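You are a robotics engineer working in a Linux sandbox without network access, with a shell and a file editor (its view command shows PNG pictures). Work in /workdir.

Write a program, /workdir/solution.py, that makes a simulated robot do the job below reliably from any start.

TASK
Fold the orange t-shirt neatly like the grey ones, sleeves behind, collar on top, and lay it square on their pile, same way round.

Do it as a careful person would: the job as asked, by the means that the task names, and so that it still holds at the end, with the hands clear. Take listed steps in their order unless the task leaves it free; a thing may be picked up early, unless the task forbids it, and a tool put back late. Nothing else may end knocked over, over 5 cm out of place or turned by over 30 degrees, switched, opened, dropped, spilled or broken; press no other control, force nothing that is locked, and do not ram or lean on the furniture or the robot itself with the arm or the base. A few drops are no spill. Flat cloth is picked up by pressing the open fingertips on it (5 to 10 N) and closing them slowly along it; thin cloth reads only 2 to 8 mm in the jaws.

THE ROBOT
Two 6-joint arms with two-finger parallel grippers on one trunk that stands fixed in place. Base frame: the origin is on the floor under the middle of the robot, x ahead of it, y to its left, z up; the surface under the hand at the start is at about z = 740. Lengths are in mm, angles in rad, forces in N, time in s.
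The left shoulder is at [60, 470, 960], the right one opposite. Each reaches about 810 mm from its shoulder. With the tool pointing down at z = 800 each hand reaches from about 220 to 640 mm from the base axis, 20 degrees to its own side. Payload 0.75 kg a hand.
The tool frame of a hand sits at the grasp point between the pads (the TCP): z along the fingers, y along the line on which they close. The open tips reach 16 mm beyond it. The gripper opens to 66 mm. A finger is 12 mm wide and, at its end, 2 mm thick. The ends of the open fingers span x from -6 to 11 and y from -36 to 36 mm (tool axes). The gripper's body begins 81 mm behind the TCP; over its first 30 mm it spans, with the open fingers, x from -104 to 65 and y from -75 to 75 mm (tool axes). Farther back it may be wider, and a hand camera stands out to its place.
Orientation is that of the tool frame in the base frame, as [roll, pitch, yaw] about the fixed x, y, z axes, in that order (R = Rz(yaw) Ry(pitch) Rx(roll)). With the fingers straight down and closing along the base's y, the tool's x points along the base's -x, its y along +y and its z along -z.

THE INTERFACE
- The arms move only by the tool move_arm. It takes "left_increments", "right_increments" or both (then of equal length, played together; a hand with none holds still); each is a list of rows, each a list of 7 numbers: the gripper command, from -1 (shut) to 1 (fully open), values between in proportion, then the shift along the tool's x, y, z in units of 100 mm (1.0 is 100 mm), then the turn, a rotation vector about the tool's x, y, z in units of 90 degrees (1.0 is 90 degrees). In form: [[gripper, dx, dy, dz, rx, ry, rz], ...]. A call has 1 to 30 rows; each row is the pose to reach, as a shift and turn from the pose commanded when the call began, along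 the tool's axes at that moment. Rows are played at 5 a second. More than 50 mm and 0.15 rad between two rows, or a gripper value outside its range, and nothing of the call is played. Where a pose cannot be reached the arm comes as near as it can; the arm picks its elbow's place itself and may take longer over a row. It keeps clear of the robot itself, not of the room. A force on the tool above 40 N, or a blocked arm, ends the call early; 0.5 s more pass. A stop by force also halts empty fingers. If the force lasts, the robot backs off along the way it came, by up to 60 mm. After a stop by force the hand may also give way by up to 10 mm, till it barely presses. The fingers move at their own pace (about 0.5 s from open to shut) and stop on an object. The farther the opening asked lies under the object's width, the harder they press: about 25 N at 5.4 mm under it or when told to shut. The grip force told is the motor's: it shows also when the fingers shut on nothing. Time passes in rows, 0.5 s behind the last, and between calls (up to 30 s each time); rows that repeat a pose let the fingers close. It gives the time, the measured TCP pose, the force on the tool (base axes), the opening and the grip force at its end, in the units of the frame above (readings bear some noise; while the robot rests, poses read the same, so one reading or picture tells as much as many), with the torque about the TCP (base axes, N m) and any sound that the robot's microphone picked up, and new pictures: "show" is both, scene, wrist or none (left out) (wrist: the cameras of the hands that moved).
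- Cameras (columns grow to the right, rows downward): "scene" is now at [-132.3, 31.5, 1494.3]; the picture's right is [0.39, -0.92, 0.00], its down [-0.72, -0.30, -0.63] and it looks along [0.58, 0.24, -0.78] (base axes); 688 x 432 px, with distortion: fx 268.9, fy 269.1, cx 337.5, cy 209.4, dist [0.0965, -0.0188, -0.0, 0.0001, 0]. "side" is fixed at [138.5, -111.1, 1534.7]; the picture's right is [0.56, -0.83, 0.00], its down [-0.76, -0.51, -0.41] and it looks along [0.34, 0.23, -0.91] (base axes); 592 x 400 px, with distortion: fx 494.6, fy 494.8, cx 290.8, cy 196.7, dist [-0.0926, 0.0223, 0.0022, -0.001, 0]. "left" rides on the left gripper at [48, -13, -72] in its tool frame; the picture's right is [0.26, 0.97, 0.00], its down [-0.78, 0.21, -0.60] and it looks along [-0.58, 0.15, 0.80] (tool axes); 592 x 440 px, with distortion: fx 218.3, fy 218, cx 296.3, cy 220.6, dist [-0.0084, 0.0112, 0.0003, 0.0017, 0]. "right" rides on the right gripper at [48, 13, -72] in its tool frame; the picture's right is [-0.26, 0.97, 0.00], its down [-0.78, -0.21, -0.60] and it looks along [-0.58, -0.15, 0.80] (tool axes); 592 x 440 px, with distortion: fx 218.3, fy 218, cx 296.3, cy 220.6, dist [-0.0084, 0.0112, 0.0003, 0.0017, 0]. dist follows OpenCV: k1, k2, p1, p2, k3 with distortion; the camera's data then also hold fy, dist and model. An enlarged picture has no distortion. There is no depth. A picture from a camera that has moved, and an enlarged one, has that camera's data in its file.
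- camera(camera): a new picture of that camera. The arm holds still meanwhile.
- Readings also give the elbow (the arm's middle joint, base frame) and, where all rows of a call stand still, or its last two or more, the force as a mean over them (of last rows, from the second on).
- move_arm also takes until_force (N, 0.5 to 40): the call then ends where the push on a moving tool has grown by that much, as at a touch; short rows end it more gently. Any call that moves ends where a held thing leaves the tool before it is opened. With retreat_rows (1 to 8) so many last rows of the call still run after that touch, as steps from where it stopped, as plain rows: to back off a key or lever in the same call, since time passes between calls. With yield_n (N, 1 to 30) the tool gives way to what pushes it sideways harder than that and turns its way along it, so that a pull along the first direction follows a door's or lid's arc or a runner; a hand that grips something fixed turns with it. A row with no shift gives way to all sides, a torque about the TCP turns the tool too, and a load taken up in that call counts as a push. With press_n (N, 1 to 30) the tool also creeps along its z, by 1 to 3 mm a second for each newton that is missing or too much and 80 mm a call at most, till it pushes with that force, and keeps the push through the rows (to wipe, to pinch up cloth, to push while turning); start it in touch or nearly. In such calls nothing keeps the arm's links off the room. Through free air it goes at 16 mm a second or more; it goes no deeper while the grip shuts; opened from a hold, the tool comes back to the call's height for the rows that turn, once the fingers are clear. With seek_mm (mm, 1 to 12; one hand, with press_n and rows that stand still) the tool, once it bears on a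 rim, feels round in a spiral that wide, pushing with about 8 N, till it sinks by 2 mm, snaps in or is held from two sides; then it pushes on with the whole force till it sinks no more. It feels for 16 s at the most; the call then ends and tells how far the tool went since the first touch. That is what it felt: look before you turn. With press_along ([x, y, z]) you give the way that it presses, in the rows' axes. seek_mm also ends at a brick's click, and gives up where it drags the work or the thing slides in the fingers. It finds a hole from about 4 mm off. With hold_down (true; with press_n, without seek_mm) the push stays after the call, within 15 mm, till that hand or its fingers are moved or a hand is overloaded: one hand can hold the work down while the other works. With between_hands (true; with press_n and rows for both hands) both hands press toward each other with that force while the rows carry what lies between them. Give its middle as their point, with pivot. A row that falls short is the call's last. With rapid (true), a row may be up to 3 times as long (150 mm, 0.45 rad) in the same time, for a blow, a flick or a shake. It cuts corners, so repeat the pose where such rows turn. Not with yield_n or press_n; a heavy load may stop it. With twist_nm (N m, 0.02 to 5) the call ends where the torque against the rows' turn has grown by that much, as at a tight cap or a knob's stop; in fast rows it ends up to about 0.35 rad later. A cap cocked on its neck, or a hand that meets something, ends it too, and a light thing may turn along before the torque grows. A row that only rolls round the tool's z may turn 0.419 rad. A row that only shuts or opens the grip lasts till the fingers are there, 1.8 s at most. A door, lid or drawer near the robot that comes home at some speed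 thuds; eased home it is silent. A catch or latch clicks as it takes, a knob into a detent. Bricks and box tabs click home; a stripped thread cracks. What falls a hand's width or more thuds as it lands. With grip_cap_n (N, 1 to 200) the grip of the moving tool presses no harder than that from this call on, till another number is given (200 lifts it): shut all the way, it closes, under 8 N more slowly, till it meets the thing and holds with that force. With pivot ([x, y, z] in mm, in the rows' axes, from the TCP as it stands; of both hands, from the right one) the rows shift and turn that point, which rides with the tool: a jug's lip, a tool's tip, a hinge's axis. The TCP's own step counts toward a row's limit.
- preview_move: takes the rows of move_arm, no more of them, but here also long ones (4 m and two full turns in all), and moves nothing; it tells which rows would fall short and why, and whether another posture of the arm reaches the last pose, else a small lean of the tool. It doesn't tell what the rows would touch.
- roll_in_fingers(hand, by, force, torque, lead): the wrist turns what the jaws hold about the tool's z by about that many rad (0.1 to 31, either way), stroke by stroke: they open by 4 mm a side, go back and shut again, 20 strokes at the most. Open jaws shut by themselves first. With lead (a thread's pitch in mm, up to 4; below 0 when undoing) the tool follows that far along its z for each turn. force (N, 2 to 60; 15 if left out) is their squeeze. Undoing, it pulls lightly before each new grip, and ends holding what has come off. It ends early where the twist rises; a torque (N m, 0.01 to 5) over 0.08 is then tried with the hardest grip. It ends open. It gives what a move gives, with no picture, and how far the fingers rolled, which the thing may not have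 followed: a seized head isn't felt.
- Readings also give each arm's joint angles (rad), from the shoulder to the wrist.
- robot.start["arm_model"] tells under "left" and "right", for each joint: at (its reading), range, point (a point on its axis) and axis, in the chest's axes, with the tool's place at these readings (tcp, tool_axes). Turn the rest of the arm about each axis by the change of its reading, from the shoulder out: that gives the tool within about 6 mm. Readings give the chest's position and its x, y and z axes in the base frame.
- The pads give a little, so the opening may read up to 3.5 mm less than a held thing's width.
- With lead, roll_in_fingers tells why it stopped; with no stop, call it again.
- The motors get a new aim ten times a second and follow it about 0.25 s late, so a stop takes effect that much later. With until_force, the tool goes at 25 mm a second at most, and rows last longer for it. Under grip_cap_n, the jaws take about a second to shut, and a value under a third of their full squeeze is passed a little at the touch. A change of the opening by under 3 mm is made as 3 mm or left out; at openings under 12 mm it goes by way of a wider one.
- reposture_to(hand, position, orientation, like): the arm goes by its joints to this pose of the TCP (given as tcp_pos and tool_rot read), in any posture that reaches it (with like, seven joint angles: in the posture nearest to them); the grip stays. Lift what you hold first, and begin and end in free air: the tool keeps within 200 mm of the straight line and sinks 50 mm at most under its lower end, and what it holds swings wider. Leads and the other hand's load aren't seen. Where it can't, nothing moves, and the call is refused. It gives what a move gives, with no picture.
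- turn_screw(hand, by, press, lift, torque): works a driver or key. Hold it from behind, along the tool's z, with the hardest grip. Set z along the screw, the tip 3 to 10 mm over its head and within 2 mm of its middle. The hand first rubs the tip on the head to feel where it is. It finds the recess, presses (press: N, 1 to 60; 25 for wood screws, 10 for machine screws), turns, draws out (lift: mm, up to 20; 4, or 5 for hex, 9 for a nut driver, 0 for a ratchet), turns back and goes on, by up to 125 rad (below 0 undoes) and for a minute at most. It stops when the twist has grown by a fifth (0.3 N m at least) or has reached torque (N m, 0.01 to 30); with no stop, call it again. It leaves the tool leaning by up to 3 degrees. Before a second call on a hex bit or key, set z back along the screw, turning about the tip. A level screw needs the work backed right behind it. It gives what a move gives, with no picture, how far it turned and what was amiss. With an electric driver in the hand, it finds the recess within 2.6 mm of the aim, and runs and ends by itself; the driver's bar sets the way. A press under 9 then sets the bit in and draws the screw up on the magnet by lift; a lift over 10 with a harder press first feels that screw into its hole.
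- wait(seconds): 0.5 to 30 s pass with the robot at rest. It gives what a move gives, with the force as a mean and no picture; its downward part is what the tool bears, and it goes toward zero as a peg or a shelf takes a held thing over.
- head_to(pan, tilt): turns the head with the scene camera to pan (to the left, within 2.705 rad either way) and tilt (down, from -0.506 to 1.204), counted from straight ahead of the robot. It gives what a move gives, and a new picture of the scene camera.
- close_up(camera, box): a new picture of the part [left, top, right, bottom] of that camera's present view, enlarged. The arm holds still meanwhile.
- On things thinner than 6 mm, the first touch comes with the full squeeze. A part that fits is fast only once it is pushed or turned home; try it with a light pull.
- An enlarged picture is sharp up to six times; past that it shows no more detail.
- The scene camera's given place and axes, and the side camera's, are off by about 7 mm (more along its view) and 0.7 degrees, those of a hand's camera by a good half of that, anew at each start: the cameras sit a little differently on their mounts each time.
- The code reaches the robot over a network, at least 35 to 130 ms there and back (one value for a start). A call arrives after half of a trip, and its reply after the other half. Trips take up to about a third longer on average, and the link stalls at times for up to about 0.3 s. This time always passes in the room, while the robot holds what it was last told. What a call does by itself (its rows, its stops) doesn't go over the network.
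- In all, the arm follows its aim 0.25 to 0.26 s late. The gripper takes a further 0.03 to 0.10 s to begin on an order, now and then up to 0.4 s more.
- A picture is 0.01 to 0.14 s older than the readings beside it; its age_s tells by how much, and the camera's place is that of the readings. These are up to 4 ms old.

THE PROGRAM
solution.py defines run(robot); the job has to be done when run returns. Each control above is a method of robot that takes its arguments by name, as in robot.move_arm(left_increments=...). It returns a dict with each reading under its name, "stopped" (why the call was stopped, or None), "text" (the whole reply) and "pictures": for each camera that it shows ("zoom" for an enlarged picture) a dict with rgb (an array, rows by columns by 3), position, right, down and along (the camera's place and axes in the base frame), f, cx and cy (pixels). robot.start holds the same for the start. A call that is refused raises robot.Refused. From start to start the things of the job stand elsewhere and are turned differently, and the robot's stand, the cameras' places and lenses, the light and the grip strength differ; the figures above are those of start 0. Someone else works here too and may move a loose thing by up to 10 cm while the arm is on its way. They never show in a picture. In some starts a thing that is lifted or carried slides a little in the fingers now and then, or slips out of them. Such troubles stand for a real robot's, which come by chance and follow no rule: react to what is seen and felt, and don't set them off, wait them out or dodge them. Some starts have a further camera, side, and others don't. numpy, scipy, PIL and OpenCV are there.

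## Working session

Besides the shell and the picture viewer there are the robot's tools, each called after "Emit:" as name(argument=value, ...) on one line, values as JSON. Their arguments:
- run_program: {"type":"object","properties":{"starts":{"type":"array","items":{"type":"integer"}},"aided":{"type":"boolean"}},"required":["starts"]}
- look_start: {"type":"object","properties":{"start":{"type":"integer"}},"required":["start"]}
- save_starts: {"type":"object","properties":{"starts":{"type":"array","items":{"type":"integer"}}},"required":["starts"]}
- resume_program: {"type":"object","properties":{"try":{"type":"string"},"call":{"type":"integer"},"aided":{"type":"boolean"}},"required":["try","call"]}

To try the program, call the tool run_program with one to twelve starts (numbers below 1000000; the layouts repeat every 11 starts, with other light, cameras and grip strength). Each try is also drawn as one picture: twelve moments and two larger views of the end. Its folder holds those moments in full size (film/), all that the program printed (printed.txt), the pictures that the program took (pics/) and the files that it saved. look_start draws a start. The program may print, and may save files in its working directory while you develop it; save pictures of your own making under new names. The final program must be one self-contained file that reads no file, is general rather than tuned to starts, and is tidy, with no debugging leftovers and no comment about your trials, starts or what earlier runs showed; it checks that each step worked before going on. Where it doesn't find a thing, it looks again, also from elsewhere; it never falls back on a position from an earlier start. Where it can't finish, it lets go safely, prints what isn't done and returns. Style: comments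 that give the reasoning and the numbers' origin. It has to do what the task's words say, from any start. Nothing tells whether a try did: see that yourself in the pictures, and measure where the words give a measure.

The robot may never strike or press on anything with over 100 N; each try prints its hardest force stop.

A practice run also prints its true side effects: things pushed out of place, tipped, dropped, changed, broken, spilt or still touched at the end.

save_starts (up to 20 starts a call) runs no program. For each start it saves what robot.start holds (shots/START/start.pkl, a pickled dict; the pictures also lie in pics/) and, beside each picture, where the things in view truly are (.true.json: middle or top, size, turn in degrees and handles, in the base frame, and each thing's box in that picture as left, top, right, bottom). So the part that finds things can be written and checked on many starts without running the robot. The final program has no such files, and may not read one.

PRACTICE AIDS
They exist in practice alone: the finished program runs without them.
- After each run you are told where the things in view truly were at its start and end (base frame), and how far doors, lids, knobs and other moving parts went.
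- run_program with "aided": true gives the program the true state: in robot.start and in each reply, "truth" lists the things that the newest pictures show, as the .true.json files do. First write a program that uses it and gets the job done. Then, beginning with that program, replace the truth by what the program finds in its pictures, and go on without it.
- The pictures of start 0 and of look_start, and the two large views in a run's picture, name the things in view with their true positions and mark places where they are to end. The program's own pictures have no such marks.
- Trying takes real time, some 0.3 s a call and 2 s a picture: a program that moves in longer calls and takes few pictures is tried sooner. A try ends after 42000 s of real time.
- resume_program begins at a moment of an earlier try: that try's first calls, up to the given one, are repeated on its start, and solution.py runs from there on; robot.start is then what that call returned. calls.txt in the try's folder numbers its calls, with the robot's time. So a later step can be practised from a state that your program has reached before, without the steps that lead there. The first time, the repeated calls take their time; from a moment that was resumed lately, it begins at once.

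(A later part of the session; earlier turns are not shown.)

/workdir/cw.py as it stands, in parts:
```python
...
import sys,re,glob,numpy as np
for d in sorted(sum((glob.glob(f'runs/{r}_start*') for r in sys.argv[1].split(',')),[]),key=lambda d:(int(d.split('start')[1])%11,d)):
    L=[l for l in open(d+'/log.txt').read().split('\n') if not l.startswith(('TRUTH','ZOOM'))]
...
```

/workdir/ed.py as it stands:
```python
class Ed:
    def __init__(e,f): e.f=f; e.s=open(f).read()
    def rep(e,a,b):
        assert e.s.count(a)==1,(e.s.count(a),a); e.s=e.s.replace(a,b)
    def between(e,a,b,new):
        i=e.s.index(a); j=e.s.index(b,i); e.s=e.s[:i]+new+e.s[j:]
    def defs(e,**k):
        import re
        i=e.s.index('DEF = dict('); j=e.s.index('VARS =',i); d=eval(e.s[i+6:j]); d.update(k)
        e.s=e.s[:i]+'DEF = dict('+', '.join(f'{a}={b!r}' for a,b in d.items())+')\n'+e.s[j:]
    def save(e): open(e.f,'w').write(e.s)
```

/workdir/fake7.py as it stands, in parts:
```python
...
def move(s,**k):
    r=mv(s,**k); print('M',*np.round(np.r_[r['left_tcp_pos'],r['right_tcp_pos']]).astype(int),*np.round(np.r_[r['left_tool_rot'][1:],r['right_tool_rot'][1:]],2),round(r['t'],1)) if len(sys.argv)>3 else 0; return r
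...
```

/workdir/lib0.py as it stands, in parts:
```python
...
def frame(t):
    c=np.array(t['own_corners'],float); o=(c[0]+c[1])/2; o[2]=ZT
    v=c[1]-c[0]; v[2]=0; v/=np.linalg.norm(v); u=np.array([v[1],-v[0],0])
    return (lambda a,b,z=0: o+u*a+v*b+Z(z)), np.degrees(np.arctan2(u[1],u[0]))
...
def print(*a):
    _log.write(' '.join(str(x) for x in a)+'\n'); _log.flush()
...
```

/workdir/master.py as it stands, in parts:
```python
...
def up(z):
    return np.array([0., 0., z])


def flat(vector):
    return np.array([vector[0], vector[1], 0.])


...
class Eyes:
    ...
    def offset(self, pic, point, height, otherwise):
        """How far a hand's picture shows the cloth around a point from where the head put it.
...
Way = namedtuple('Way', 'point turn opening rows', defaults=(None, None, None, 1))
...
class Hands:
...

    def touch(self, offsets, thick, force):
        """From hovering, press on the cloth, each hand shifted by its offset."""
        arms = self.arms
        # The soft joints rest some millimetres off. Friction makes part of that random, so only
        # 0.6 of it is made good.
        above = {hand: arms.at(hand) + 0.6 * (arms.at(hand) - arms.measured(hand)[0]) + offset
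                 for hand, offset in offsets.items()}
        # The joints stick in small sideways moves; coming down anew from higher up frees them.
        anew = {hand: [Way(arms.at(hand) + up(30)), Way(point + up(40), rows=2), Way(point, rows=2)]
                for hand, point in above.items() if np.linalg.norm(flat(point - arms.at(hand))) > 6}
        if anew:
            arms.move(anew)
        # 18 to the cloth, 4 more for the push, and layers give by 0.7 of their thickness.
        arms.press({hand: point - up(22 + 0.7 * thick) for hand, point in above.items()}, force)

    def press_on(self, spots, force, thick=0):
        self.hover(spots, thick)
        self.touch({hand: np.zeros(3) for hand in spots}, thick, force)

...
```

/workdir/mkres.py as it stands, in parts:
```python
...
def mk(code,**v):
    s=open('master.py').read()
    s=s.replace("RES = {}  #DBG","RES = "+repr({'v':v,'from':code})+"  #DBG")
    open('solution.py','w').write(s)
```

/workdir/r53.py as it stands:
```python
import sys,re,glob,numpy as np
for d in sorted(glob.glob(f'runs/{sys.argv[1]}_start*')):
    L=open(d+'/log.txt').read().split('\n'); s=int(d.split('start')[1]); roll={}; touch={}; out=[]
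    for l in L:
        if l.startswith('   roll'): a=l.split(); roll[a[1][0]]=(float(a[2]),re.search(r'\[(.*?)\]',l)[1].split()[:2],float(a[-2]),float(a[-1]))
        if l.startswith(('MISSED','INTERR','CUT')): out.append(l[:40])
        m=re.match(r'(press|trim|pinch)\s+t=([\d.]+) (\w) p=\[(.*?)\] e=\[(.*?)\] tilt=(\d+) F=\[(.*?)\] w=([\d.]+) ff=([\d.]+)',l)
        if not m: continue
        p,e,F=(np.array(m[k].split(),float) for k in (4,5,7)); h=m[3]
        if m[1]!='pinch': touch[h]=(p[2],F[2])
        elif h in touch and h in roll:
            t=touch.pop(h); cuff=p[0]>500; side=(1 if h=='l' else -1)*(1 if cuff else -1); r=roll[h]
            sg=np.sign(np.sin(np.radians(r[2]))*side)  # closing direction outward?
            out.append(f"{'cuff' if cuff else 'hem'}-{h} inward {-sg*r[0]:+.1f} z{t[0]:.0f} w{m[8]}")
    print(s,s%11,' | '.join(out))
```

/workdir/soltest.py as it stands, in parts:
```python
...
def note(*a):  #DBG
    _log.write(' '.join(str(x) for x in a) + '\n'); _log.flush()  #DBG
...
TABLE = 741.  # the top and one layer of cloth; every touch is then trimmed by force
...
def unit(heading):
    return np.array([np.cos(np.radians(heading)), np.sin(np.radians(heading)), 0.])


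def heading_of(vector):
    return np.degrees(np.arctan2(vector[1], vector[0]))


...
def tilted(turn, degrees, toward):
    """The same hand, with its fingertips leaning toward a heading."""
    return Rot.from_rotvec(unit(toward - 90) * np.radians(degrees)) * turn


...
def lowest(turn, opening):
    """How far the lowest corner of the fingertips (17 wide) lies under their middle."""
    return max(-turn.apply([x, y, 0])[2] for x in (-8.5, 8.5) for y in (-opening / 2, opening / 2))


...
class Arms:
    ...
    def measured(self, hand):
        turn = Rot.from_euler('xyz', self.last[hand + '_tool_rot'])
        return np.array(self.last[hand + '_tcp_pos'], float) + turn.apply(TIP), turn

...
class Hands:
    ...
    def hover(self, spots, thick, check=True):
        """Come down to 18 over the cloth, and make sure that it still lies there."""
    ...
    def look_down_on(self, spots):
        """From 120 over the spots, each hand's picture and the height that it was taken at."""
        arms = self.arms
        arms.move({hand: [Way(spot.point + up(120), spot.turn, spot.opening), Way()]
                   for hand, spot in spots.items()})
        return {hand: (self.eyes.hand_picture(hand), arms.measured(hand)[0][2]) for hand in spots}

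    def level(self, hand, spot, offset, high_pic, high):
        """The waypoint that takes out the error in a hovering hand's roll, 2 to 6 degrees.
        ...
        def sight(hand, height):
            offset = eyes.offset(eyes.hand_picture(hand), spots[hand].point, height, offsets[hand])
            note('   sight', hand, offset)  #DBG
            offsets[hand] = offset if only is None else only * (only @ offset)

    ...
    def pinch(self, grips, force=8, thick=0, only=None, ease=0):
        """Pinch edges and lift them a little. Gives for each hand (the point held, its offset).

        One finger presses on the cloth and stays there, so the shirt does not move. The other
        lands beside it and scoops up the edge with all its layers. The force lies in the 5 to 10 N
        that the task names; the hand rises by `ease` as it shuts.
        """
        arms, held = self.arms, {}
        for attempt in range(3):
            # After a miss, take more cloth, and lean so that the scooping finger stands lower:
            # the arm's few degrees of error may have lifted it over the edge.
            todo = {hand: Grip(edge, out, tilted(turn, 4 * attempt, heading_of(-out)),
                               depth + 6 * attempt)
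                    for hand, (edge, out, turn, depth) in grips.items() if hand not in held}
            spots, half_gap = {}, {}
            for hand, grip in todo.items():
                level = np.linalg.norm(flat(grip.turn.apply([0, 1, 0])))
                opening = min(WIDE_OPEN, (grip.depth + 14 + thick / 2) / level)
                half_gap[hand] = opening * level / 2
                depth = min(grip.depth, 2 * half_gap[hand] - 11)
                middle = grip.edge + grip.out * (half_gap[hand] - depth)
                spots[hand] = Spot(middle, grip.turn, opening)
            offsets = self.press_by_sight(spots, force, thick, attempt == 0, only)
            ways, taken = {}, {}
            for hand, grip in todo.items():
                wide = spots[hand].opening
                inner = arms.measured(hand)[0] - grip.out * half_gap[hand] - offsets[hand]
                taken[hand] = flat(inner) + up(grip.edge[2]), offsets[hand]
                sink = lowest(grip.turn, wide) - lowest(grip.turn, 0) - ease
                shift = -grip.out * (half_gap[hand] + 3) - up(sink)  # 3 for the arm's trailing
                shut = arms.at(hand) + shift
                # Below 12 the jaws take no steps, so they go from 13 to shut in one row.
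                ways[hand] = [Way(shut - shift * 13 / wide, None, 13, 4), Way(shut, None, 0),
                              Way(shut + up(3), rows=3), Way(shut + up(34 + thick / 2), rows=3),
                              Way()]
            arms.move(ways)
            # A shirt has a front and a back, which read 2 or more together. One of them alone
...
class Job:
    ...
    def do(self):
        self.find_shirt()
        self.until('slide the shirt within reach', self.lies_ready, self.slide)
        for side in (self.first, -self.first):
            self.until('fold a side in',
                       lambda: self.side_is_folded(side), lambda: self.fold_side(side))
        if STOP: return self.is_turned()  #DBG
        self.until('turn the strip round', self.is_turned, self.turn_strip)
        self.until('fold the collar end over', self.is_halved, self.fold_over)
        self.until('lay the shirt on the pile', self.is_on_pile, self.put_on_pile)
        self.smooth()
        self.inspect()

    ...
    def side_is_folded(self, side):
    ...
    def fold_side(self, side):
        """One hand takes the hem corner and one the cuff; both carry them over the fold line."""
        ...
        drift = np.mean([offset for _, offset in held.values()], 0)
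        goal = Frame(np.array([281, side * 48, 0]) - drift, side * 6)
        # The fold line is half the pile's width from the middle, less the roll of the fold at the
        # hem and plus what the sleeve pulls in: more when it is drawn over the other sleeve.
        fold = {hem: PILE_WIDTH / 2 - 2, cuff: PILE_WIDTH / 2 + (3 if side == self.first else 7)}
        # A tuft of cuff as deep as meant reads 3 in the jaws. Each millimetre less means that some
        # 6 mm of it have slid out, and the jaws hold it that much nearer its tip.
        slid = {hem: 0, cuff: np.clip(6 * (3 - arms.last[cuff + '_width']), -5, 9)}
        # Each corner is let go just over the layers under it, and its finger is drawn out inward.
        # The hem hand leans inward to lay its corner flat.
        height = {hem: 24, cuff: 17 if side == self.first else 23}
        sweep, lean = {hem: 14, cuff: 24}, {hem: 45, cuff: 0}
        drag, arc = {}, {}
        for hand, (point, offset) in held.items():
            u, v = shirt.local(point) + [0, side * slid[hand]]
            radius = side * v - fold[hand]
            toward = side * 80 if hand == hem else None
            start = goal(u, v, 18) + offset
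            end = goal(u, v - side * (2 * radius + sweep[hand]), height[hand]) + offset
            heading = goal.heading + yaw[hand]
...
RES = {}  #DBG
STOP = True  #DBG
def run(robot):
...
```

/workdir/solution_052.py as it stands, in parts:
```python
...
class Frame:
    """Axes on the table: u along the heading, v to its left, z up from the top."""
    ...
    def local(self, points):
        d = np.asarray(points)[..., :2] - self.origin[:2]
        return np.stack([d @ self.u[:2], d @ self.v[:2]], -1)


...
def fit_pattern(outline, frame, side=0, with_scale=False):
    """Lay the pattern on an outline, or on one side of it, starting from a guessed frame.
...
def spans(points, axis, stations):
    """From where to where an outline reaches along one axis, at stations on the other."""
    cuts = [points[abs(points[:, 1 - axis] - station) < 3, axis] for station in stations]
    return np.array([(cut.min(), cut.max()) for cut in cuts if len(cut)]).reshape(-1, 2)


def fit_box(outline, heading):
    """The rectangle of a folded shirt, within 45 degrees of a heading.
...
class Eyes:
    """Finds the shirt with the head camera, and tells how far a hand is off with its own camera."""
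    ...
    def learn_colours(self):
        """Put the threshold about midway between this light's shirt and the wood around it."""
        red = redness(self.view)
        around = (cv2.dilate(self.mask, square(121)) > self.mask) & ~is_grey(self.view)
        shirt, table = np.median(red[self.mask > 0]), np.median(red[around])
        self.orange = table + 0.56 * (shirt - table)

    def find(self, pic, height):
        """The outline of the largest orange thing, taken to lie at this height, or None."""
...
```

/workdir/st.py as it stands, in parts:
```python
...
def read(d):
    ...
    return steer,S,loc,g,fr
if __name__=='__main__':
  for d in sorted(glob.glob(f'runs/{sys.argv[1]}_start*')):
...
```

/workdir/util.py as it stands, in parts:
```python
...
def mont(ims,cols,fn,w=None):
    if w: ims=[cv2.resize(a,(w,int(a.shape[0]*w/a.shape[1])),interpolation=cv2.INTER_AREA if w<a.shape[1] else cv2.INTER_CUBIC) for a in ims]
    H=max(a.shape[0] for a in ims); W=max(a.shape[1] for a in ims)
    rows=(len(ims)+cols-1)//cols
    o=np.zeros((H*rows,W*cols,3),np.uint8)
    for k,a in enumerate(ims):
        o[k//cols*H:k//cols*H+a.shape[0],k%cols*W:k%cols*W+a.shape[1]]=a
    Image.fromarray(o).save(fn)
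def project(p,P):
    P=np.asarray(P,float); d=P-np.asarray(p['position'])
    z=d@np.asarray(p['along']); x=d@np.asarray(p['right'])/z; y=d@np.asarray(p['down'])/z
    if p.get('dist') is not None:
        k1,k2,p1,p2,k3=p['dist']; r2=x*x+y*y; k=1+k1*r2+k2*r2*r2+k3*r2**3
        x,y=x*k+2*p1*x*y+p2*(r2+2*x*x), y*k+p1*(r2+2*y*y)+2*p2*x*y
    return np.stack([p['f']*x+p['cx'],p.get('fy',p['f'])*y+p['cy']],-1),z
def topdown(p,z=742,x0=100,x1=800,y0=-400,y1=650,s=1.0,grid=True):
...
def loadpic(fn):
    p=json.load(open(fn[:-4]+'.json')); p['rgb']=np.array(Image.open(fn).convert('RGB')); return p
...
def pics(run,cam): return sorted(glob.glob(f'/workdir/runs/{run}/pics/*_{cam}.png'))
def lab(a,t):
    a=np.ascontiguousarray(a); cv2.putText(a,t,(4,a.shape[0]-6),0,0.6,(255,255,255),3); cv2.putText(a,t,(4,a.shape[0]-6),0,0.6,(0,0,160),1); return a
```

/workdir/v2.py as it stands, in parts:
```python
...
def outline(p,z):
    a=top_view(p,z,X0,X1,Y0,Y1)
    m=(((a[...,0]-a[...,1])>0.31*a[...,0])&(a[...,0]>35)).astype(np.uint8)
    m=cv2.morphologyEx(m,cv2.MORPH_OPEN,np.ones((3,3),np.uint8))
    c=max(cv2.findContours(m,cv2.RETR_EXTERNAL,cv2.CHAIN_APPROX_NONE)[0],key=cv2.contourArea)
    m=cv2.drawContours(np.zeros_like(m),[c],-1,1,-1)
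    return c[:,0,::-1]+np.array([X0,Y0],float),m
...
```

View /workdir/tmp.png

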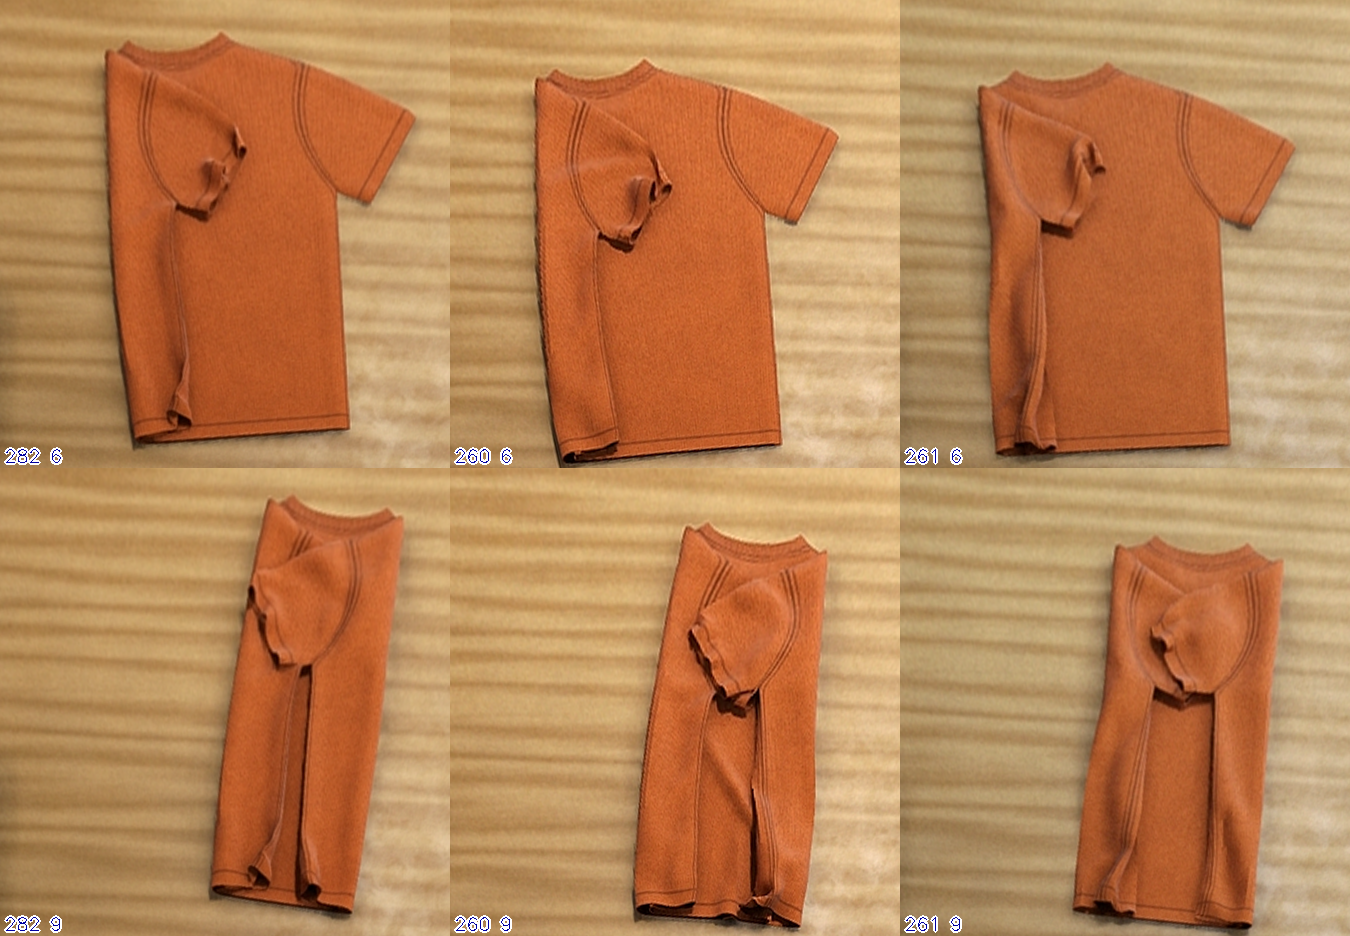

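```bash
cd /workdir && cat > folds.py <<'E'
import sys,re,glob,pickle,os,numpy as np
from multiprocessing import Pool
from util import loadpic,pics
import importlib.util
sp=importlib.util.spec_from_file_location('S','solution_052.py'); S=importlib.util.module_from_spec(sp); sp.loader.exec_module(S)
def one(d):
    e=S.Eyes.__new__(S.Eyes); e.along=np.zeros(3); e.aside=np.zeros(3); e.orange=0.36
    P=pics(d[5:],'zoom'); p=loadpic(P[0]); e.find(p,3); e.learn_colours(); e.find(p,3)
    low,high=e.outline.min(0),e.outline.max(0)
    F,sc,_=S.fit_pattern(e.outline,S.Frame((high[0]-451,(low[1]+high[1])/2),0),with_scale=True)
    e.along=(np.array(p['position'])-F(225*sc,0))*(1/sc-1)
    f1=None
    for fn in P[3:14]:
        o=e.find(loadpic(fn),3)
        if o is None: continue
        b=S.fit_box(o,0); w=np.ptp(b.frame.local(o)[:,1])
        if f1 is None and 315<w<385:
            best=max(((S.fit_pattern(o,S.Frame((281,48*s),6*s),side=-s),s) for s in (1,-1)),key=lambda r:r[0][2])
            (G,_,sh),first=best
            if sh<0.75: continue
            at=G.local(o); sp_=lambda us:np.median(S.spans(at*[1,first],1,us)[:,1])
            f1,h1=sp_(np.arange(350,410,8)),sp_(np.arange(40,110,8))
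        elif f1 is not None and w<245:
            at=b.frame.local(o); ins=np.arange(40,110,8)
            return int(d[5:8]),int(d[-3:]),first,f1,np.ptp(np.median(S.spans(at,1,b.length/2-ins),0))-f1,h1,np.ptp(np.median(S.spans(at,1,ins-b.length/2),0))-h1
    if f1 is not None: return int(d[5:8]),int(d[-3:]),first,f1,np.nan,h1,np.nan
if __name__=='__main__':
    ds=[d for r in sys.argv[1].split(',') for d in sorted(glob.glob(f'runs/{r}_start*'))]
    R=[r for r in Pool(4).map(one,ds) if r]; pickle.dump(R,open('tmp/folds_%s.pkl'%sys.argv[1][-3:],'wb')); R=np.array(R)
    for lay in range(11):
        m=R[R[:,1]%11==lay]
        if len(m): print(lay,int(m[0,2]),' '.join('%d:%.0f/%.0f(%.0f/%.0f)'%(r[0],*r[3:]) for r in m))
    for run in np.unique(R[:,0]): m=R[R[:,0]==run]; print(int(run),np.nanmean(m[:,3:],0).round(1),np.nanstd(m[:,3:],0).round(1))
E
nproc; time python3 folds.py 045,046,047,051,052,053
```

```text
2
0 -1 45:100/93(95/93) 46:90/97(88/85) 47:102/95(95/83) 51:109/89(109/88) 52:108/94(99/97) 53:104/95(93/87)
1 -1 45:95/92(87/93) 45:106/79(96/83) 46:97/90(92/97) 47:97/98(92/104) 51:99/93(106/95) 52:112/97(100/92) 53:97/92(98/90)
2 1 45:106/80(93/94) 46:89/91(89/95) 47:92/97(95/93) 51:107/91(93/96) 52:88/97(84/96) 53:92/99(92/98)
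3 -1 45:101/88(95/84) 46:102/88(98/83) 47:94/92(91/94) 51:87/94(94/93) 52:99/97(92/87) 53:98/95(97/92)
4 -1 45:93/94(99/85) 46:100/87(98/83) 47:94/94(93/87) 51:98/98(94/87) 52:101/94(93/87) 53:91/105(89/86)
5 -1 45:101/87(109/95) 46:81/103(95/103) 47:84/97(101/98) 51:103/97(105/105) 52:118/87(108/99) 53:99/87(103/96)
6 -1 45:95/85(93/85) 46:90/93(91/91) 46:92/98(91/94) 47:92/91(93/90) 51:96/100(90/96) 52:99/102(89/96) 53:100/94(99/89)
7 1 45:103/89(78/98) 46:106/92(85/106) 47:107/90(90/99) 47:85/88(94/105) 51:95/84(92/106) 51:101/83(89/102) 52:62/97(84/103) 53:79/93(91/104) 53:81/79(81/84)
8 1 45:87/92(92/91) 46:92/94(90/101) 47:94/91(102/93) 51:95/98(101/94) 52:101/84(95/89) 52:86/89(94/99) 53:100/93(104/101)
9 -1 45:95/86(94/84) 46:101/78(91/84) 47:96/95(82/90) 51:100/86(93/86) 52:95/92(94/96) 53:98/86(93/100)
10 1 45:90/86(75/86) 46:76/86(83/95) 47:94/89(93/93) 51:97/81(93/88) 52:94/90(98/91) 53:105/88(98/96)
45 [97.6 87.6 92.1 89.1] [5.9 4.7 8.6 5.1]
46 [92.9 91.4 90.9 93. ] [8.5 6.3 4.4 7.6]
47 [94.1 93.1 93.4 94.2] [5.8 3.4 4.9 6.2]
51 [98.9 91.1 96.4 94.7] [5.5 6.2 6.4 6.6]
52 [96.9 93.4 94.1 94.2] [13.8  4.9  6.6  4.9]
53 [95.3 92.1 94.9 93.5] [8.  6.2 6.2 6.3]
real	0m58.809s
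user	1m39.530s
sys	0m12.424s
```

```bash
cd /workdir && cp master.py master_053.py && python3 - <<'E'
import re,glob,numpy as np
# height error near the release spot (the slide's touch) against that at the cuff
for d in sorted(glob.glob('runs/053_start*')):
    L=open(d+'/log.txt').read().split('\n'); sl={}; cf={}; t={}; slid=False
    for l in L:
        m=re.match(r'(\w+)\s+t=([\d.]+) (\w) p=\[(.*?)\] e=\[(.*?)\] tilt=(\d+)',l)
        if not m: continue
        p=np.array(m[4].split(),float); dz=p[2]-741-8.5*np.sin(np.radians(int(m[6])))
        if m[1]=='slide': sl[m[3]]=(round(dz,1),int(p[1]),int(m[6]))
        if m[1] in('press','trim') and p[0]>500 and sl: cf[m[3]]=round(dz,1)
    print(int(d[-3:])%11,[(h,cf.get(h),sl.get(h)) for h in 'lr'])
E
python3 - <<'E'
from ed import Ed
e=Ed('master.py')
e.rep('''    def touch(self, offsets, thick, force):
        """From hovering, press on the cloth, each hand shifted by its offset."""
''','''    def touch(self, offsets, turns, thick, force):
        """From hovering, press on the cloth, each hand shifted by its offset and maybe turned."""
''')
e.rep('''        anew = {hand: [Way(arms.at(hand) + up(30)), Way(point + up(40), rows=2), Way(point, rows=2)]
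                for hand, point in above.items() if np.linalg.norm(flat(point - arms.at(hand))) > 6}
''','''        anew = {hand: [Way(arms.at(hand) + up(30)), Way(point + up(40), turns.get(hand), rows=2),
                       Way(point, rows=2)]
                for hand, point in above.items()
                if hand in turns or np.linalg.norm(flat(point - arms.at(hand))) > 6}
''')
e.rep("self.touch({hand: np.zeros(3) for hand in spots}, thick, force)","self.touch({hand: np.zeros(3) for hand in spots}, {}, thick, force)")
s=open('master.py').read() if False else None
e.save()
E
grep -n "def look_down_on" -A62 master.py
```

```text
7 [('l', np.float64(4.5), (np.float64(10.3), 95, 36)), ('r', np.float64(-0.3), (np.float64(0.2), -147, 27))]
8 [('l', np.float64(1.0), (np.float64(1.3), 108, 31)), ('r', np.float64(2.4), (np.float64(4.3), -161, 24))]
9 [('l', np.float64(1.1), (np.float64(2.2), 203, 17)), ('r', np.float64(-0.3), (np.float64(0.6), -98, 30))]
10 [('l', np.float64(1.6), (np.float64(3.6), 107, 33)), ('r', np.float64(-1.9), (np.float64(-1.9), -132, 28))]
0 [('l', np.float64(1.7), (np.float64(2.7), 151, 28)), ('r', np.float64(0.0), (np.float64(1.5), -88, 36))]
1 [('l', np.float64(0.1), (np.float64(0.7), 204, 11)), ('r', np.float64(2.3), (np.float64(5.0), -67, 37))]
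2 [('l', np.float64(-0.5), (np.float64(-2.0), 114, 30)), ('r', np.float64(1.6), (np.float64(2.4), -157, 30))]
3 [('l', np.float64(-0.1), (np.float64(-0.0), 131, 33)), ('r', np.float64(0.3), (np.float64(0.1), -109, 33))]
4 [('l', np.float64(1.8), (np.float64(2.2), 176, 21)), ('r', np.float64(-0.3), (np.float64(0.6), -99, 32))]
5 [('l', np.float64(-0.4), (np.float64(-0.1), 150, 32)), ('r', np.float64(3.3), (np.float64(8.8), -87, 37))]
6 [('l', np.float64(1.3), (np.float64(2.6), 193, 25)), ('r', np.float64(0.7), (np.float64(1.6), -79, 37))]
7 [('l', np.float64(4.5), (np.float64(9.6), 96, 33)), ('r', np.float64(-0.3), (np.float64(0.4), -172, 22))]
619:    def look_down_on(self, spots):
620-        """From 120 over the spots, each hand's picture and the height that it was taken at."""
621-        arms = self.arms
622-        arms.move({hand: [Way(spot.point + up(120), spot.turn, spot.opening), Way()]
623-                   for hand, spot in spots.items()})
624-        return {hand: (self.eyes.hand_picture(hand), arms.measured(hand)[0][2]) for hand in spots}
625-
626-    def level(self, hand, spot, offset, high_pic, high):
627-        """The waypoint that takes out the error in a hovering hand's roll, 2 to 6 degrees.
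628-
629-        The hand's camera shares this error, so the cloth seems to shift as the hand comes down.
630-        """
631-        pic = dict(high_pic, position=np.array(high_pic['position']) - offset)
632-        shift = self.eyes.offset(pic, spot.point, 2, np.zeros(3))
633-        closing = heading_of(spot.turn.apply([0, 1, 0]))
634-        roll = np.degrees(shift @ unit(closing) / (high - self.arms.measured(hand)[0][2]))
635-        note('   roll', hand, round(roll, 1), shift, round(closing), self.arms.measured(hand)[1].apply([0, 1, 0])[2].round(3) * 57.3)  #DBG
636-        return Way(turn=tilted(spot.turn, np.clip(roll, -7, 7), closing), rows=2)
637-
638-    def press_by_sight(self, spots, force, thick, check, only):
639-        """Press on the spots, guided by the hand cameras. Gives each hand's offset.
640-
641-        With `only`, the offset counts in that direction alone: a straight edge tells no other.
642-        """
643-        arms, eyes = self.arms, self.eyes
644-        offsets = {hand: np.zeros(3) for hand in spots}
645-
646-        def sight(hand, height):
647-            offset = eyes.offset(eyes.hand_picture(hand), spots[hand].point, height, offsets[hand])
648-            note('   sight', hand, offset)  #DBG
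649-            offsets[hand] = offset if only is None else only * (only @ offset)
650-
651-        def miss(hand):
652-            # In touch, the fingertips mark the cloth's true height, which makes this look exact.
653-            tips, spot = arms.measured(hand)[0], spots[hand]
654-            sight(hand, tips[2] - TABLE - lowest(spot.turn, spot.opening) + 3)
655-            note('   miss', hand, flat(spot.point + offsets[hand] - tips))  #DBG
656-            return flat(spot.point + offsets[hand] - tips)
657-
658-        # A flat edge is only 2 high, so there it matters that the hand is truly level.
659-        high = {} if thick else self.look_down_on(spots)
660-        self.hover(spots, thick, check)
661-        for hand, spot in spots.items():
662-            sight(hand, spot.point[2] - TABLE + 2 + thick / 3)
663-        if high:
664-            arms.move({hand: [self.level(hand, spots[hand], offsets[hand], *high[hand])]
665-                       for hand in spots})
666-        self.touch(offsets, thick, force)
667-        misses = {hand: miss(hand) for hand in spots}
668-        # The outer finger lands about 14 off the cloth, so a miss of up to 8 does no harm.
669-        again = {hand: arms.at(hand) + m for hand, m in misses.items() if np.linalg.norm(m) > 8}
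670-        if again:
671-            clear = up(45 + thick)
672-            arms.move({hand: [Way(arms.at(hand) + clear, rows=2), Way(), Way(point + clear),
673-                              Way(point + up(20))] for hand, point in again.items()})
674-            arms.press(again, force)
675-            for hand in again:
676-                miss(hand)
677-        if only is None:
678-            eyes.sightings += [eyes.aside + offset for offset in offsets.values()]
679-        return offsets
680-
681-    def pinch(self, grips, force=8, thick=0, only=None, ease=0):
```

```bash
cd /workdir && python3 - <<'E'
from ed import Ed
e=Ed('master.py')
e.rep('''        """The waypoint that takes out the error in a hovering hand's roll, 2 to 6 degrees.

        The hand's camera shares this error, so the cloth seems to shift as the hand comes down.
        """
        pic = dict(high_pic, position=np.array(high_pic['position']) - offset)
        shift = self.eyes.offset(pic, spot.point, 2, np.zeros(3))
        closing = heading_of(spot.turn.apply([0, 1, 0]))
        roll = np.degrees(shift @ unit(closing) / (high - self.arms.measured(hand)[0][2]))
        note('   roll', hand, round(roll, 1), shift, round(closing), self.arms.measured(hand)[1].apply([0, 1, 0])[2].round(3) * 57.3)  #DBG
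        return Way(turn=tilted(spot.turn, np.clip(roll, -7, 7), closing), rows=2)
''','''        """For a hovering hand: the turn in which it is truly level, and its offset on the table.

        A hand stands 2 to 6 degrees off its reading. Its camera shares this error, so the cloth
        seems to shift as the hand comes down.
        """
        low = self.arms.measured(hand)[0][2]
        pic = dict(high_pic, position=np.array(high_pic['position']) - offset)
        slope = self.eyes.offset(pic, spot.point, 2, np.zeros(3)) / (high - low)
        closing = heading_of(spot.turn.apply([0, 1, 0]))
        roll = np.clip(np.degrees(slope @ unit(closing)), -7, 7)
        note('   roll', hand, round(roll, 1), slope * (high - low), round(closing), 0)  #DBG
        return tilted(spot.turn, roll, closing), offset - slope * (low - TABLE)
''')
e.rep('''        # A flat edge is only 2 high, so there it matters that the hand is truly level.
        high = {} if thick else self.look_down_on(spots)
        self.hover(spots, thick, check)
        for hand, spot in spots.items():
            sight(hand, spot.point[2] - TABLE + 2 + thick / 3)
        if high:
            arms.move({hand: [self.level(hand, spots[hand], offsets[hand], *high[hand])]
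                       for hand in spots})
        self.touch(offsets, thick, force)
''','''        # The open shirt's edge is only 2 high; a finger of a hand that is not level passes over it.
        high, turns = {} if thick else self.look_down_on(spots), {}
        self.hover(spots, thick, check)
        for hand, spot in spots.items():
            sight(hand, spot.point[2] - TABLE + 2 + thick / 3)
            if high:
                turns[hand], offsets[hand] = self.level(hand, spot, offsets[hand], *high[hand])
        self.touch(offsets, turns, thick, force)
''')
e.rep('''                wide = spots[hand].opening
                inner = arms.measured(hand)[0] - grip.out * half_gap[hand] - offsets[hand]
                taken[hand] = flat(inner) + up(grip.edge[2]), offsets[hand]
''','''                wide, tips = spots[hand].opening, arms.measured(hand)[0]
                inner = tips - grip.out * half_gap[hand] - offsets[hand]
                # On the open shirt the touch also tells by how much the arm reads too high.
                error = 0 if thick else np.clip(tips[2] - lowest(grip.turn, wide) - TABLE, -5, 8)
                taken[hand] = flat(inner) + up(grip.edge[2]), offsets[hand] + up(error)
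''')
e.rep('''        # Each corner is let go just over the layers under it, and its finger is drawn out inward.
        # The hem hand leans inward to lay its corner flat.
        height = {hem: 24, cuff: 17 if side == self.first else 23}
''','''        # Each corner is let go just over the layers under it, and its finger is drawn out inward;
        # any lower, and it would drag the flap. The cuff hand then leans twice as much as it did at
        # the touch, which doubles its error in height. The hem hand leans to lay its corner flat.
        height = {hem: 24, cuff: (16 if side == self.first else 22) + held[cuff][1][2]}
''')
e.rep('''            # After a miss, take more cloth, and lean so that the scooping finger stands lower:
            # the arm's few degrees of error may have lifted it over the edge.
''','''            # After a miss, take more cloth, and lean so that the scooping finger stands lower:
            # it may have passed over the edge.
''')
e.rep("""                       lambda: self.side_is_folded(side), lambda: self.fold_side(side))
""","""                       lambda: self.side_is_folded(side), lambda: self.fold_side(side))
            if STOP == 1: return  #DBG
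""")
e.rep("STOP = True  #DBG","STOP = 1  #DBG")
e.save()
E
sed -i 's/STOP = 1  #DBG/STOP = 0  #DBG/' master.py && cp master.py soltest.py && timeout 500 python3 fake7.py soltest 194,198 2>&1 | tail -5; sed 's/STOP = 0  #DBG/STOP = 1  #DBG/' master.py > solution.py; grep -n "STOP" solution.py
```

```text
Done. The folded shirt lies on the pile: 226 x 184 mm, turned by 2 degrees, within 8 mm of the edges of the pile, 0 mm sticking out.
194 189 ['   hem 448 123 sides [(60, 0.0), (60, 0.0)] grasp 54']
Done. The folded shirt lies on the pile: 226 x 184 mm, turned by 2 degrees, within 8 mm of the edges of the pile, 0 mm sticking out.
198 188 ['   hem 448 123 sides [(60, 0.0), (60, 0.0)] grasp 54']
759:            if STOP == 1: return  #DBG
760:        if STOP: return self.is_turned()  #DBG
1241:STOP = 1  #DBG
```

Emit:
run_program(starts=[260,282,249,271,227,280,236,258,241,276], aided=true)

```text
start 260: the program ran to its end; ended at 55 s after 34 calls; force stops 0; side effects: none; picture: runs/054_start260/film.png
truly, at the start (base frame, mm): orange t-shirt middle [418.0, -24.0, 742.0], its own corners (two of the hem, then the upper outer ends) [[184.0, -187.0, 742.0], [189.0, 146.0, 742.0], [537.0, 227.0, 743.0], [529.0, -278.0, 743.0]], the middle of its top edge [621.0, -27.0, 742.0], 100% lying open; folded grey t-shirt middle [342.0, 379.0, 771.0], turned -87.0 degrees; folded grey t-shirt middle [352.0, 384.0, 750.0], turned -90.0 degrees
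truly, at the end (base frame, mm): orange t-shirt middle [507.0, 36.0, 745.0], its own corners (two of the hem, then the upper outer ends) [[286.0, -115.0, 742.0], [286.0, 77.0, 766.0], [604.0, 38.0, 754.0], [639.0, -177.0, 742.0]], the middle of its top edge [704.0, 83.0, 742.0], 79% lying open; folded grey t-shirt middle [342.0, 379.0, 771.0], turned -87.0 degrees; folded grey t-shirt middle [352.0, 384.0, 750.0], turned -90.0 degrees

start 282: the program ran to its end; ended at 49 s after 32 calls; force stops 0; side effects: none; picture: runs/054_start282/film.png
truly, at the start (base frame, mm): orange t-shirt middle [418.0, -24.0, 742.0], its own corners (two of the hem, then the upper outer ends) [[184.0, -187.0, 742.0], [189.0, 146.0, 742.0], [537.0, 226.0, 743.0], [529.0, -278.0, 743.0]], the middle of its top edge [621.0, -27.0, 742.0], 100% lying open; folded grey t-shirt middle [342.0, 379.0, 771.0], turned -87.0 degrees; folded grey t-shirt middle [353.0, 384.0, 750.0], turned -90.0 degrees
truly, at the end (base frame, mm): orange t-shirt middle [508.0, 38.0, 745.0], its own corners (two of the hem, then the upper outer ends) [[288.0, -113.0, 742.0], [294.0, 87.0, 770.0], [613.0, 26.0, 754.0], [641.0, -169.0, 742.0]], the middle of its top edge [705.0, 90.0, 742.0], 77% lying open; folded grey t-shirt middle [342.0, 379.0, 771.0], turned -87.0 degrees; folded grey t-shirt middle [353.0, 384.0, 750.0], turned -90.0 degrees

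start 249: the program ran to its end; ended at 50 s after 34 calls; force stops 0; side effects: none; picture: runs/054_start249/film.png
truly, at the start (base frame, mm): orange t-shirt middle [418.0, -24.0, 742.0], its own corners (two of the hem, then the upper outer ends) [[184.0, -187.0, 742.0], [189.0, 146.0, 742.0], [537.0, 226.0, 743.0], [529.0, -278.0, 743.0]], the middle of its top edge [621.0, -27.0, 742.0], 100% lying open; folded grey t-shirt middle [342.0, 379.0, 771.0], turned -87.0 degrees; folded grey t-shirt middle [353.0, 384.0, 750.0], turned -90.0 degrees
truly, at the end (base frame, mm): orange t-shirt middle [514.0, 32.0, 744.0], its own corners (two of the hem, then the upper outer ends) [[294.0, -121.0, 742.0], [300.0, 88.0, 764.0], [615.0, 27.0, 758.0], [648.0, -179.0, 742.0]], the middle of its top edge [710.0, 81.0, 742.0], 80% lying open; folded grey t-shirt middle [342.0, 379.0, 771.0], turned -87.0 degrees; folded grey t-shirt middle [353.0, 384.0, 750.0], turned -90.0 degrees

start 271: the program ran to its end; ended at 45 s after 33 calls; force stops 0; side effects: none; picture: runs/054_start271/film.png
truly, at the start (base frame, mm): orange t-shirt middle [418.0, -24.0, 742.0], its own corners (two of the hem, then the upper outer ends) [[184.0, -187.0, 742.0], [189.0, 146.0, 742.0], [537.0, 226.0, 743.0], [529.0, -278.0, 743.0]], the middle of its top edge [621.0, -27.0, 742.0], 100% lying open; folded grey t-shirt middle [342.0, 379.0, 771.0], turned -87.0 degrees; folded grey t-shirt middle [353.0, 384.0, 750.0], turned -90.0 degrees
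truly, at the end (base frame, mm): orange t-shirt middle [507.0, 35.0, 745.0], its own corners (two of the hem, then the upper outer ends) [[284.0, -114.0, 742.0], [288.0, 73.0, 765.0], [596.0, 57.0, 758.0], [637.0, -179.0, 742.0]], the middle of its top edge [703.0, 79.0, 742.0], 79% lying open; folded grey t-shirt middle [342.0, 379.0, 771.0], turned -87.0 degrees; folded grey t-shirt middle [353.0, 384.0, 750.0], turned -90.0 degrees

start 227: the program ran to its end; ended at 45 s after 34 calls; force stops 0; side effects: none; picture: runs/054_start227/film.png
truly, at the start (base frame, mm): orange t-shirt middle [418.0, -24.0, 742.0], its own corners (two of the hem, then the upper outer ends) [[184.0, -187.0, 742.0], [189.0, 146.0, 742.0], [537.0, 226.0, 743.0], [529.0, -278.0, 743.0]], the middle of its top edge [621.0, -27.0, 742.0], 100% lying open; folded grey t-shirt middle [342.0, 379.0, 771.0], turned -87.0 degrees; folded grey t-shirt middle [353.0, 384.0, 750.0], turned -90.0 degrees
truly, at the end (base frame, mm): orange t-shirt middle [512.0, 41.0, 744.0], its own corners (two of the hem, then the upper outer ends) [[297.0, -116.0, 742.0], [292.0, 105.0, 763.0], [616.0, 26.0, 753.0], [652.0, -166.0, 742.0]], the middle of its top edge [709.0, 95.0, 742.0], 80% lying open; folded grey t-shirt middle [342.0, 379.0, 771.0], turned -87.0 degrees; folded grey t-shirt middle [353.0, 384.0, 750.0], turned -90.0 degrees

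start 280: the program ran to its end; ended at 48 s after 34 calls; force stops 0; side effects: none; picture: runs/054_start280/film.png
truly, at the start (base frame, mm): orange t-shirt middle [428.0, 31.0, 742.0], its own corners (two of the hem, then the upper outer ends) [[187.0, -121.0, 742.0], [207.0, 211.0, 742.0], [558.0, 275.0, 743.0], [527.0, -228.0, 743.0]], the middle of its top edge [631.0, 18.0, 742.0], 100% lying open; folded grey t-shirt middle [336.0, 409.0, 771.0], turned -91.0 degrees; folded grey t-shirt middle [346.0, 411.0, 750.0], turned -94.0 degrees
truly, at the end (base frame, mm): orange t-shirt middle [516.0, -33.0, 744.0], its own corners (two of the hem, then the upper outer ends) [[305.0, -79.0, 761.0], [299.0, 125.0, 742.0], [654.0, 180.0, 742.0], [614.0, -40.0, 748.0]], the middle of its top edge [712.0, -81.0, 742.0], 82% lying open; folded grey t-shirt middle [336.0, 409.0, 771.0], turned -91.0 degrees; folded grey t-shirt middle [346.0, 411.0, 750.0], turned -94.0 degrees

start 236: the program ran to its end; ended at 50 s after 33 calls; force stops 0; side effects: none; picture: runs/054_start236/film.png
truly, at the start (base frame, mm): orange t-shirt middle [428.0, 31.0, 742.0], its own corners (two of the hem, then the upper outer ends) [[187.0, -121.0, 742.0], [208.0, 211.0, 742.0], [558.0, 275.0, 743.0], [527.0, -228.0, 743.0]], the middle of its top edge [631.0, 18.0, 742.0], 100% lying open; folded grey t-shirt middle [336.0, 409.0, 771.0], turned -91.0 degrees; folded grey t-shirt middle [346.0, 410.0, 750.0], turned -94.0 degrees
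truly, at the end (base frame, mm): orange t-shirt middle [513.0, -36.0, 745.0], its own corners (two of the hem, then the upper outer ends) [[302.0, -85.0, 769.0], [294.0, 117.0, 742.0], [648.0, 173.0, 742.0], [612.0, -26.0, 753.0]], the middle of its top edge [710.0, -86.0, 742.0], 79% lying open; folded grey t-shirt middle [336.0, 409.0, 771.0], turned -91.0 degrees; folded grey t-shirt middle [346.0, 410.0, 750.0], turned -94.0 degrees

start 258: the program ran to its end; ended at 55 s after 33 calls; force stops 0; side effects: none; picture: runs/054_start258/film.png
truly, at the start (base frame, mm): orange t-shirt middle [428.0, 31.0, 742.0], its own corners (two of the hem, then the upper outer ends) [[187.0, -121.0, 742.0], [208.0, 211.0, 742.0], [558.0, 275.0, 743.0], [527.0, -228.0, 743.0]], the middle of its top edge [631.0, 18.0, 742.0], 100% lying open; folded grey t-shirt middle [336.0, 409.0, 771.0], turned -91.0 degrees; folded grey t-shirt middle [346.0, 410.0, 750.0], turned -94.0 degrees
truly, at the end (base frame, mm): orange t-shirt middle [504.0, -32.0, 744.0], its own corners (two of the hem, then the upper outer ends) [[297.0, -82.0, 758.0], [280.0, 116.0, 742.0], [633.0, 182.0, 742.0], [610.0, -24.0, 753.0]], the middle of its top edge [701.0, -76.0, 742.0], 80% lying open; folded grey t-shirt middle [336.0, 409.0, 771.0], turned -91.0 degrees; folded grey t-shirt middle [346.0, 410.0, 750.0], turned -94.0 degrees

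start 241: the program ran to its end; ended at 47 s after 33 calls; force stops 0; side effects: none; picture: runs/054_start241/film.png
truly, at the start (base frame, mm): orange t-shirt middle [440.0, -12.0, 742.0], its own corners (two of the hem, then the upper outer ends) [[205.0, -174.0, 742.0], [212.0, 159.0, 742.0], [560.0, 238.0, 743.0], [550.0, -267.0, 743.0]], the middle of its top edge [643.0, -16.0, 742.0], 100% lying open; folded grey t-shirt middle [335.0, 375.0, 771.0], turned -89.0 degrees; folded grey t-shirt middle [345.0, 379.0, 750.0], turned -91.0 degrees
truly, at the end (base frame, mm): orange t-shirt middle [504.0, 38.0, 745.0], its own corners (two of the hem, then the upper outer ends) [[281.0, -111.0, 742.0], [284.0, 90.0, 762.0], [599.0, 33.0, 754.0], [635.0, -175.0, 742.0]], the middle of its top edge [701.0, 84.0, 742.0], 80% lying open; folded grey t-shirt middle [335.0, 375.0, 771.0], turned -89.0 degrees; folded grey t-shirt middle [345.0, 379.0, 750.0], turned -91.0 degrees

start 276: the program ran to its end; ended at 46 s after 35 calls; force stops 0; side effects: none; picture: runs/054_start276/film.png
truly, at the start (base frame, mm): orange t-shirt middle [436.0, 63.0, 742.0], its own corners (two of the hem, then the upper outer ends) [[223.0, -126.0, 742.0], [189.0, 205.0, 742.0], [525.0, 325.0, 743.0], [576.0, -177.0, 743.0]], the middle of its top edge [638.0, 83.0, 742.0], 100% lying open; folded grey t-shirt middle [364.0, 461.0, 771.0], turned -87.0 degrees; folded grey t-shirt middle [375.0, 467.0, 750.0], turned -90.0 degrees
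truly, at the end (base frame, mm): orange t-shirt middle [507.0, -29.0, 744.0], its own corners (two of the hem, then the upper outer ends) [[290.0, -91.0, 751.0], [287.0, 126.0, 742.0], [640.0, 184.0, 742.0], [610.0, -25.0, 747.0]], the middle of its top edge [704.0, -76.0, 742.0], 80% lying open; folded grey t-shirt middle [364.0, 461.0, 771.0], turned -87.0 degrees; folded grey t-shirt middle [375.0, 467.0, 750.0], turned -90.0 degrees
```

```bash
cd /workdir && cp solution_052.py solution.py; python3 r53.py 054; python3 folds.py 054 2>/dev/null; grep -h "   miss" runs/054_*/log.txt | awk '{printf "%s %s %s | ", $3,$4,$5}'; python3 - <<'E'
from util import *
ims=[]
for d in sorted(glob.glob('runs/054_start*'),key=lambda d:int(d[-3:])%11):
    p=loadpic(pics(d[5:],'zoom')[-1])
    ims.append(lab(topdown(p,z=746,x0=250,x1=760,y0=-230,y1=230,s=0.62,grid=False),d[-3:]))
mont(ims,5,'tmp.png')
E
```

```text
227 7 cuff-l inward +6.5 z747 w1.8 | hem-r inward -0.8 z743 w3.0
236 5 hem-l inward +1.1 z742 w2.2 | cuff-r inward +4.8 z745 w2.4
241 10 cuff-l inward +2.0 z745 w3.5 | hem-r inward -0.3 z737 w2.7
249 7 cuff-l inward +5.6 z747 w3.9 | hem-r inward -2.7 z743 w3.6
258 5 hem-l inward +1.0 z742 w3.0 | cuff-r inward +4.9 z746 w3.3
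260 7 cuff-l inward +6.8 z748 w2.6 | hem-r inward -0.4 z742 w2.2
271 7 cuff-l inward +6.0 z748 w2.8 | hem-r inward -1.2 z743 w2.1
276 1 hem-l inward -0.4 z744 w2.2 | cuff-r inward +3.8 z747 w2.6
280 5 hem-l inward +1.1 z742 w3.0 | cuff-r inward +4.5 z746 w3.0
282 7 cuff-l inward +5.9 z748 w3.1 | hem-r inward -3.4 z743 w3.4
1 -1 54:95/nan(96/nan)
5 -1 54:91/nan(91/nan) 54:96/nan(92/nan) 54:101/nan(100/nan)
7 1 54:90/nan(95/nan) 54:96/nan(91/nan) 54:97/nan(86/nan) 54:96/nan(87/nan) 54:88/nan(80/nan)
10 1 54:94/nan(92/nan)
54 [94.3  nan 90.8  nan] [3.6 nan 5.3 nan]
[-4.3 -0.9 0. | [-0.5 -4. 0. | [-0.2 1.6 0. | [-1.6 -1.4 0. | [-5.1 4.6 0. | [1.5 2.9 0. | [-1.6 2.9 0. | [ 1.7 -2.8 | [-2. -0.1 0. | [ 1.5 -0.5 | [ 0.4 -4.8 | [ 2.8 -1.2 | [-0.9 -1.2 0. | [-0. -2.5 0. | [-7.6 -4.5 0. | [-3.6 -3. 0. | [ 0.5 -1.3 | [-1.3 1.1 0. | [-1.6 -0.8 0. | [0.5 0.5 0. | [-2.9 -2.1 0. | 
```

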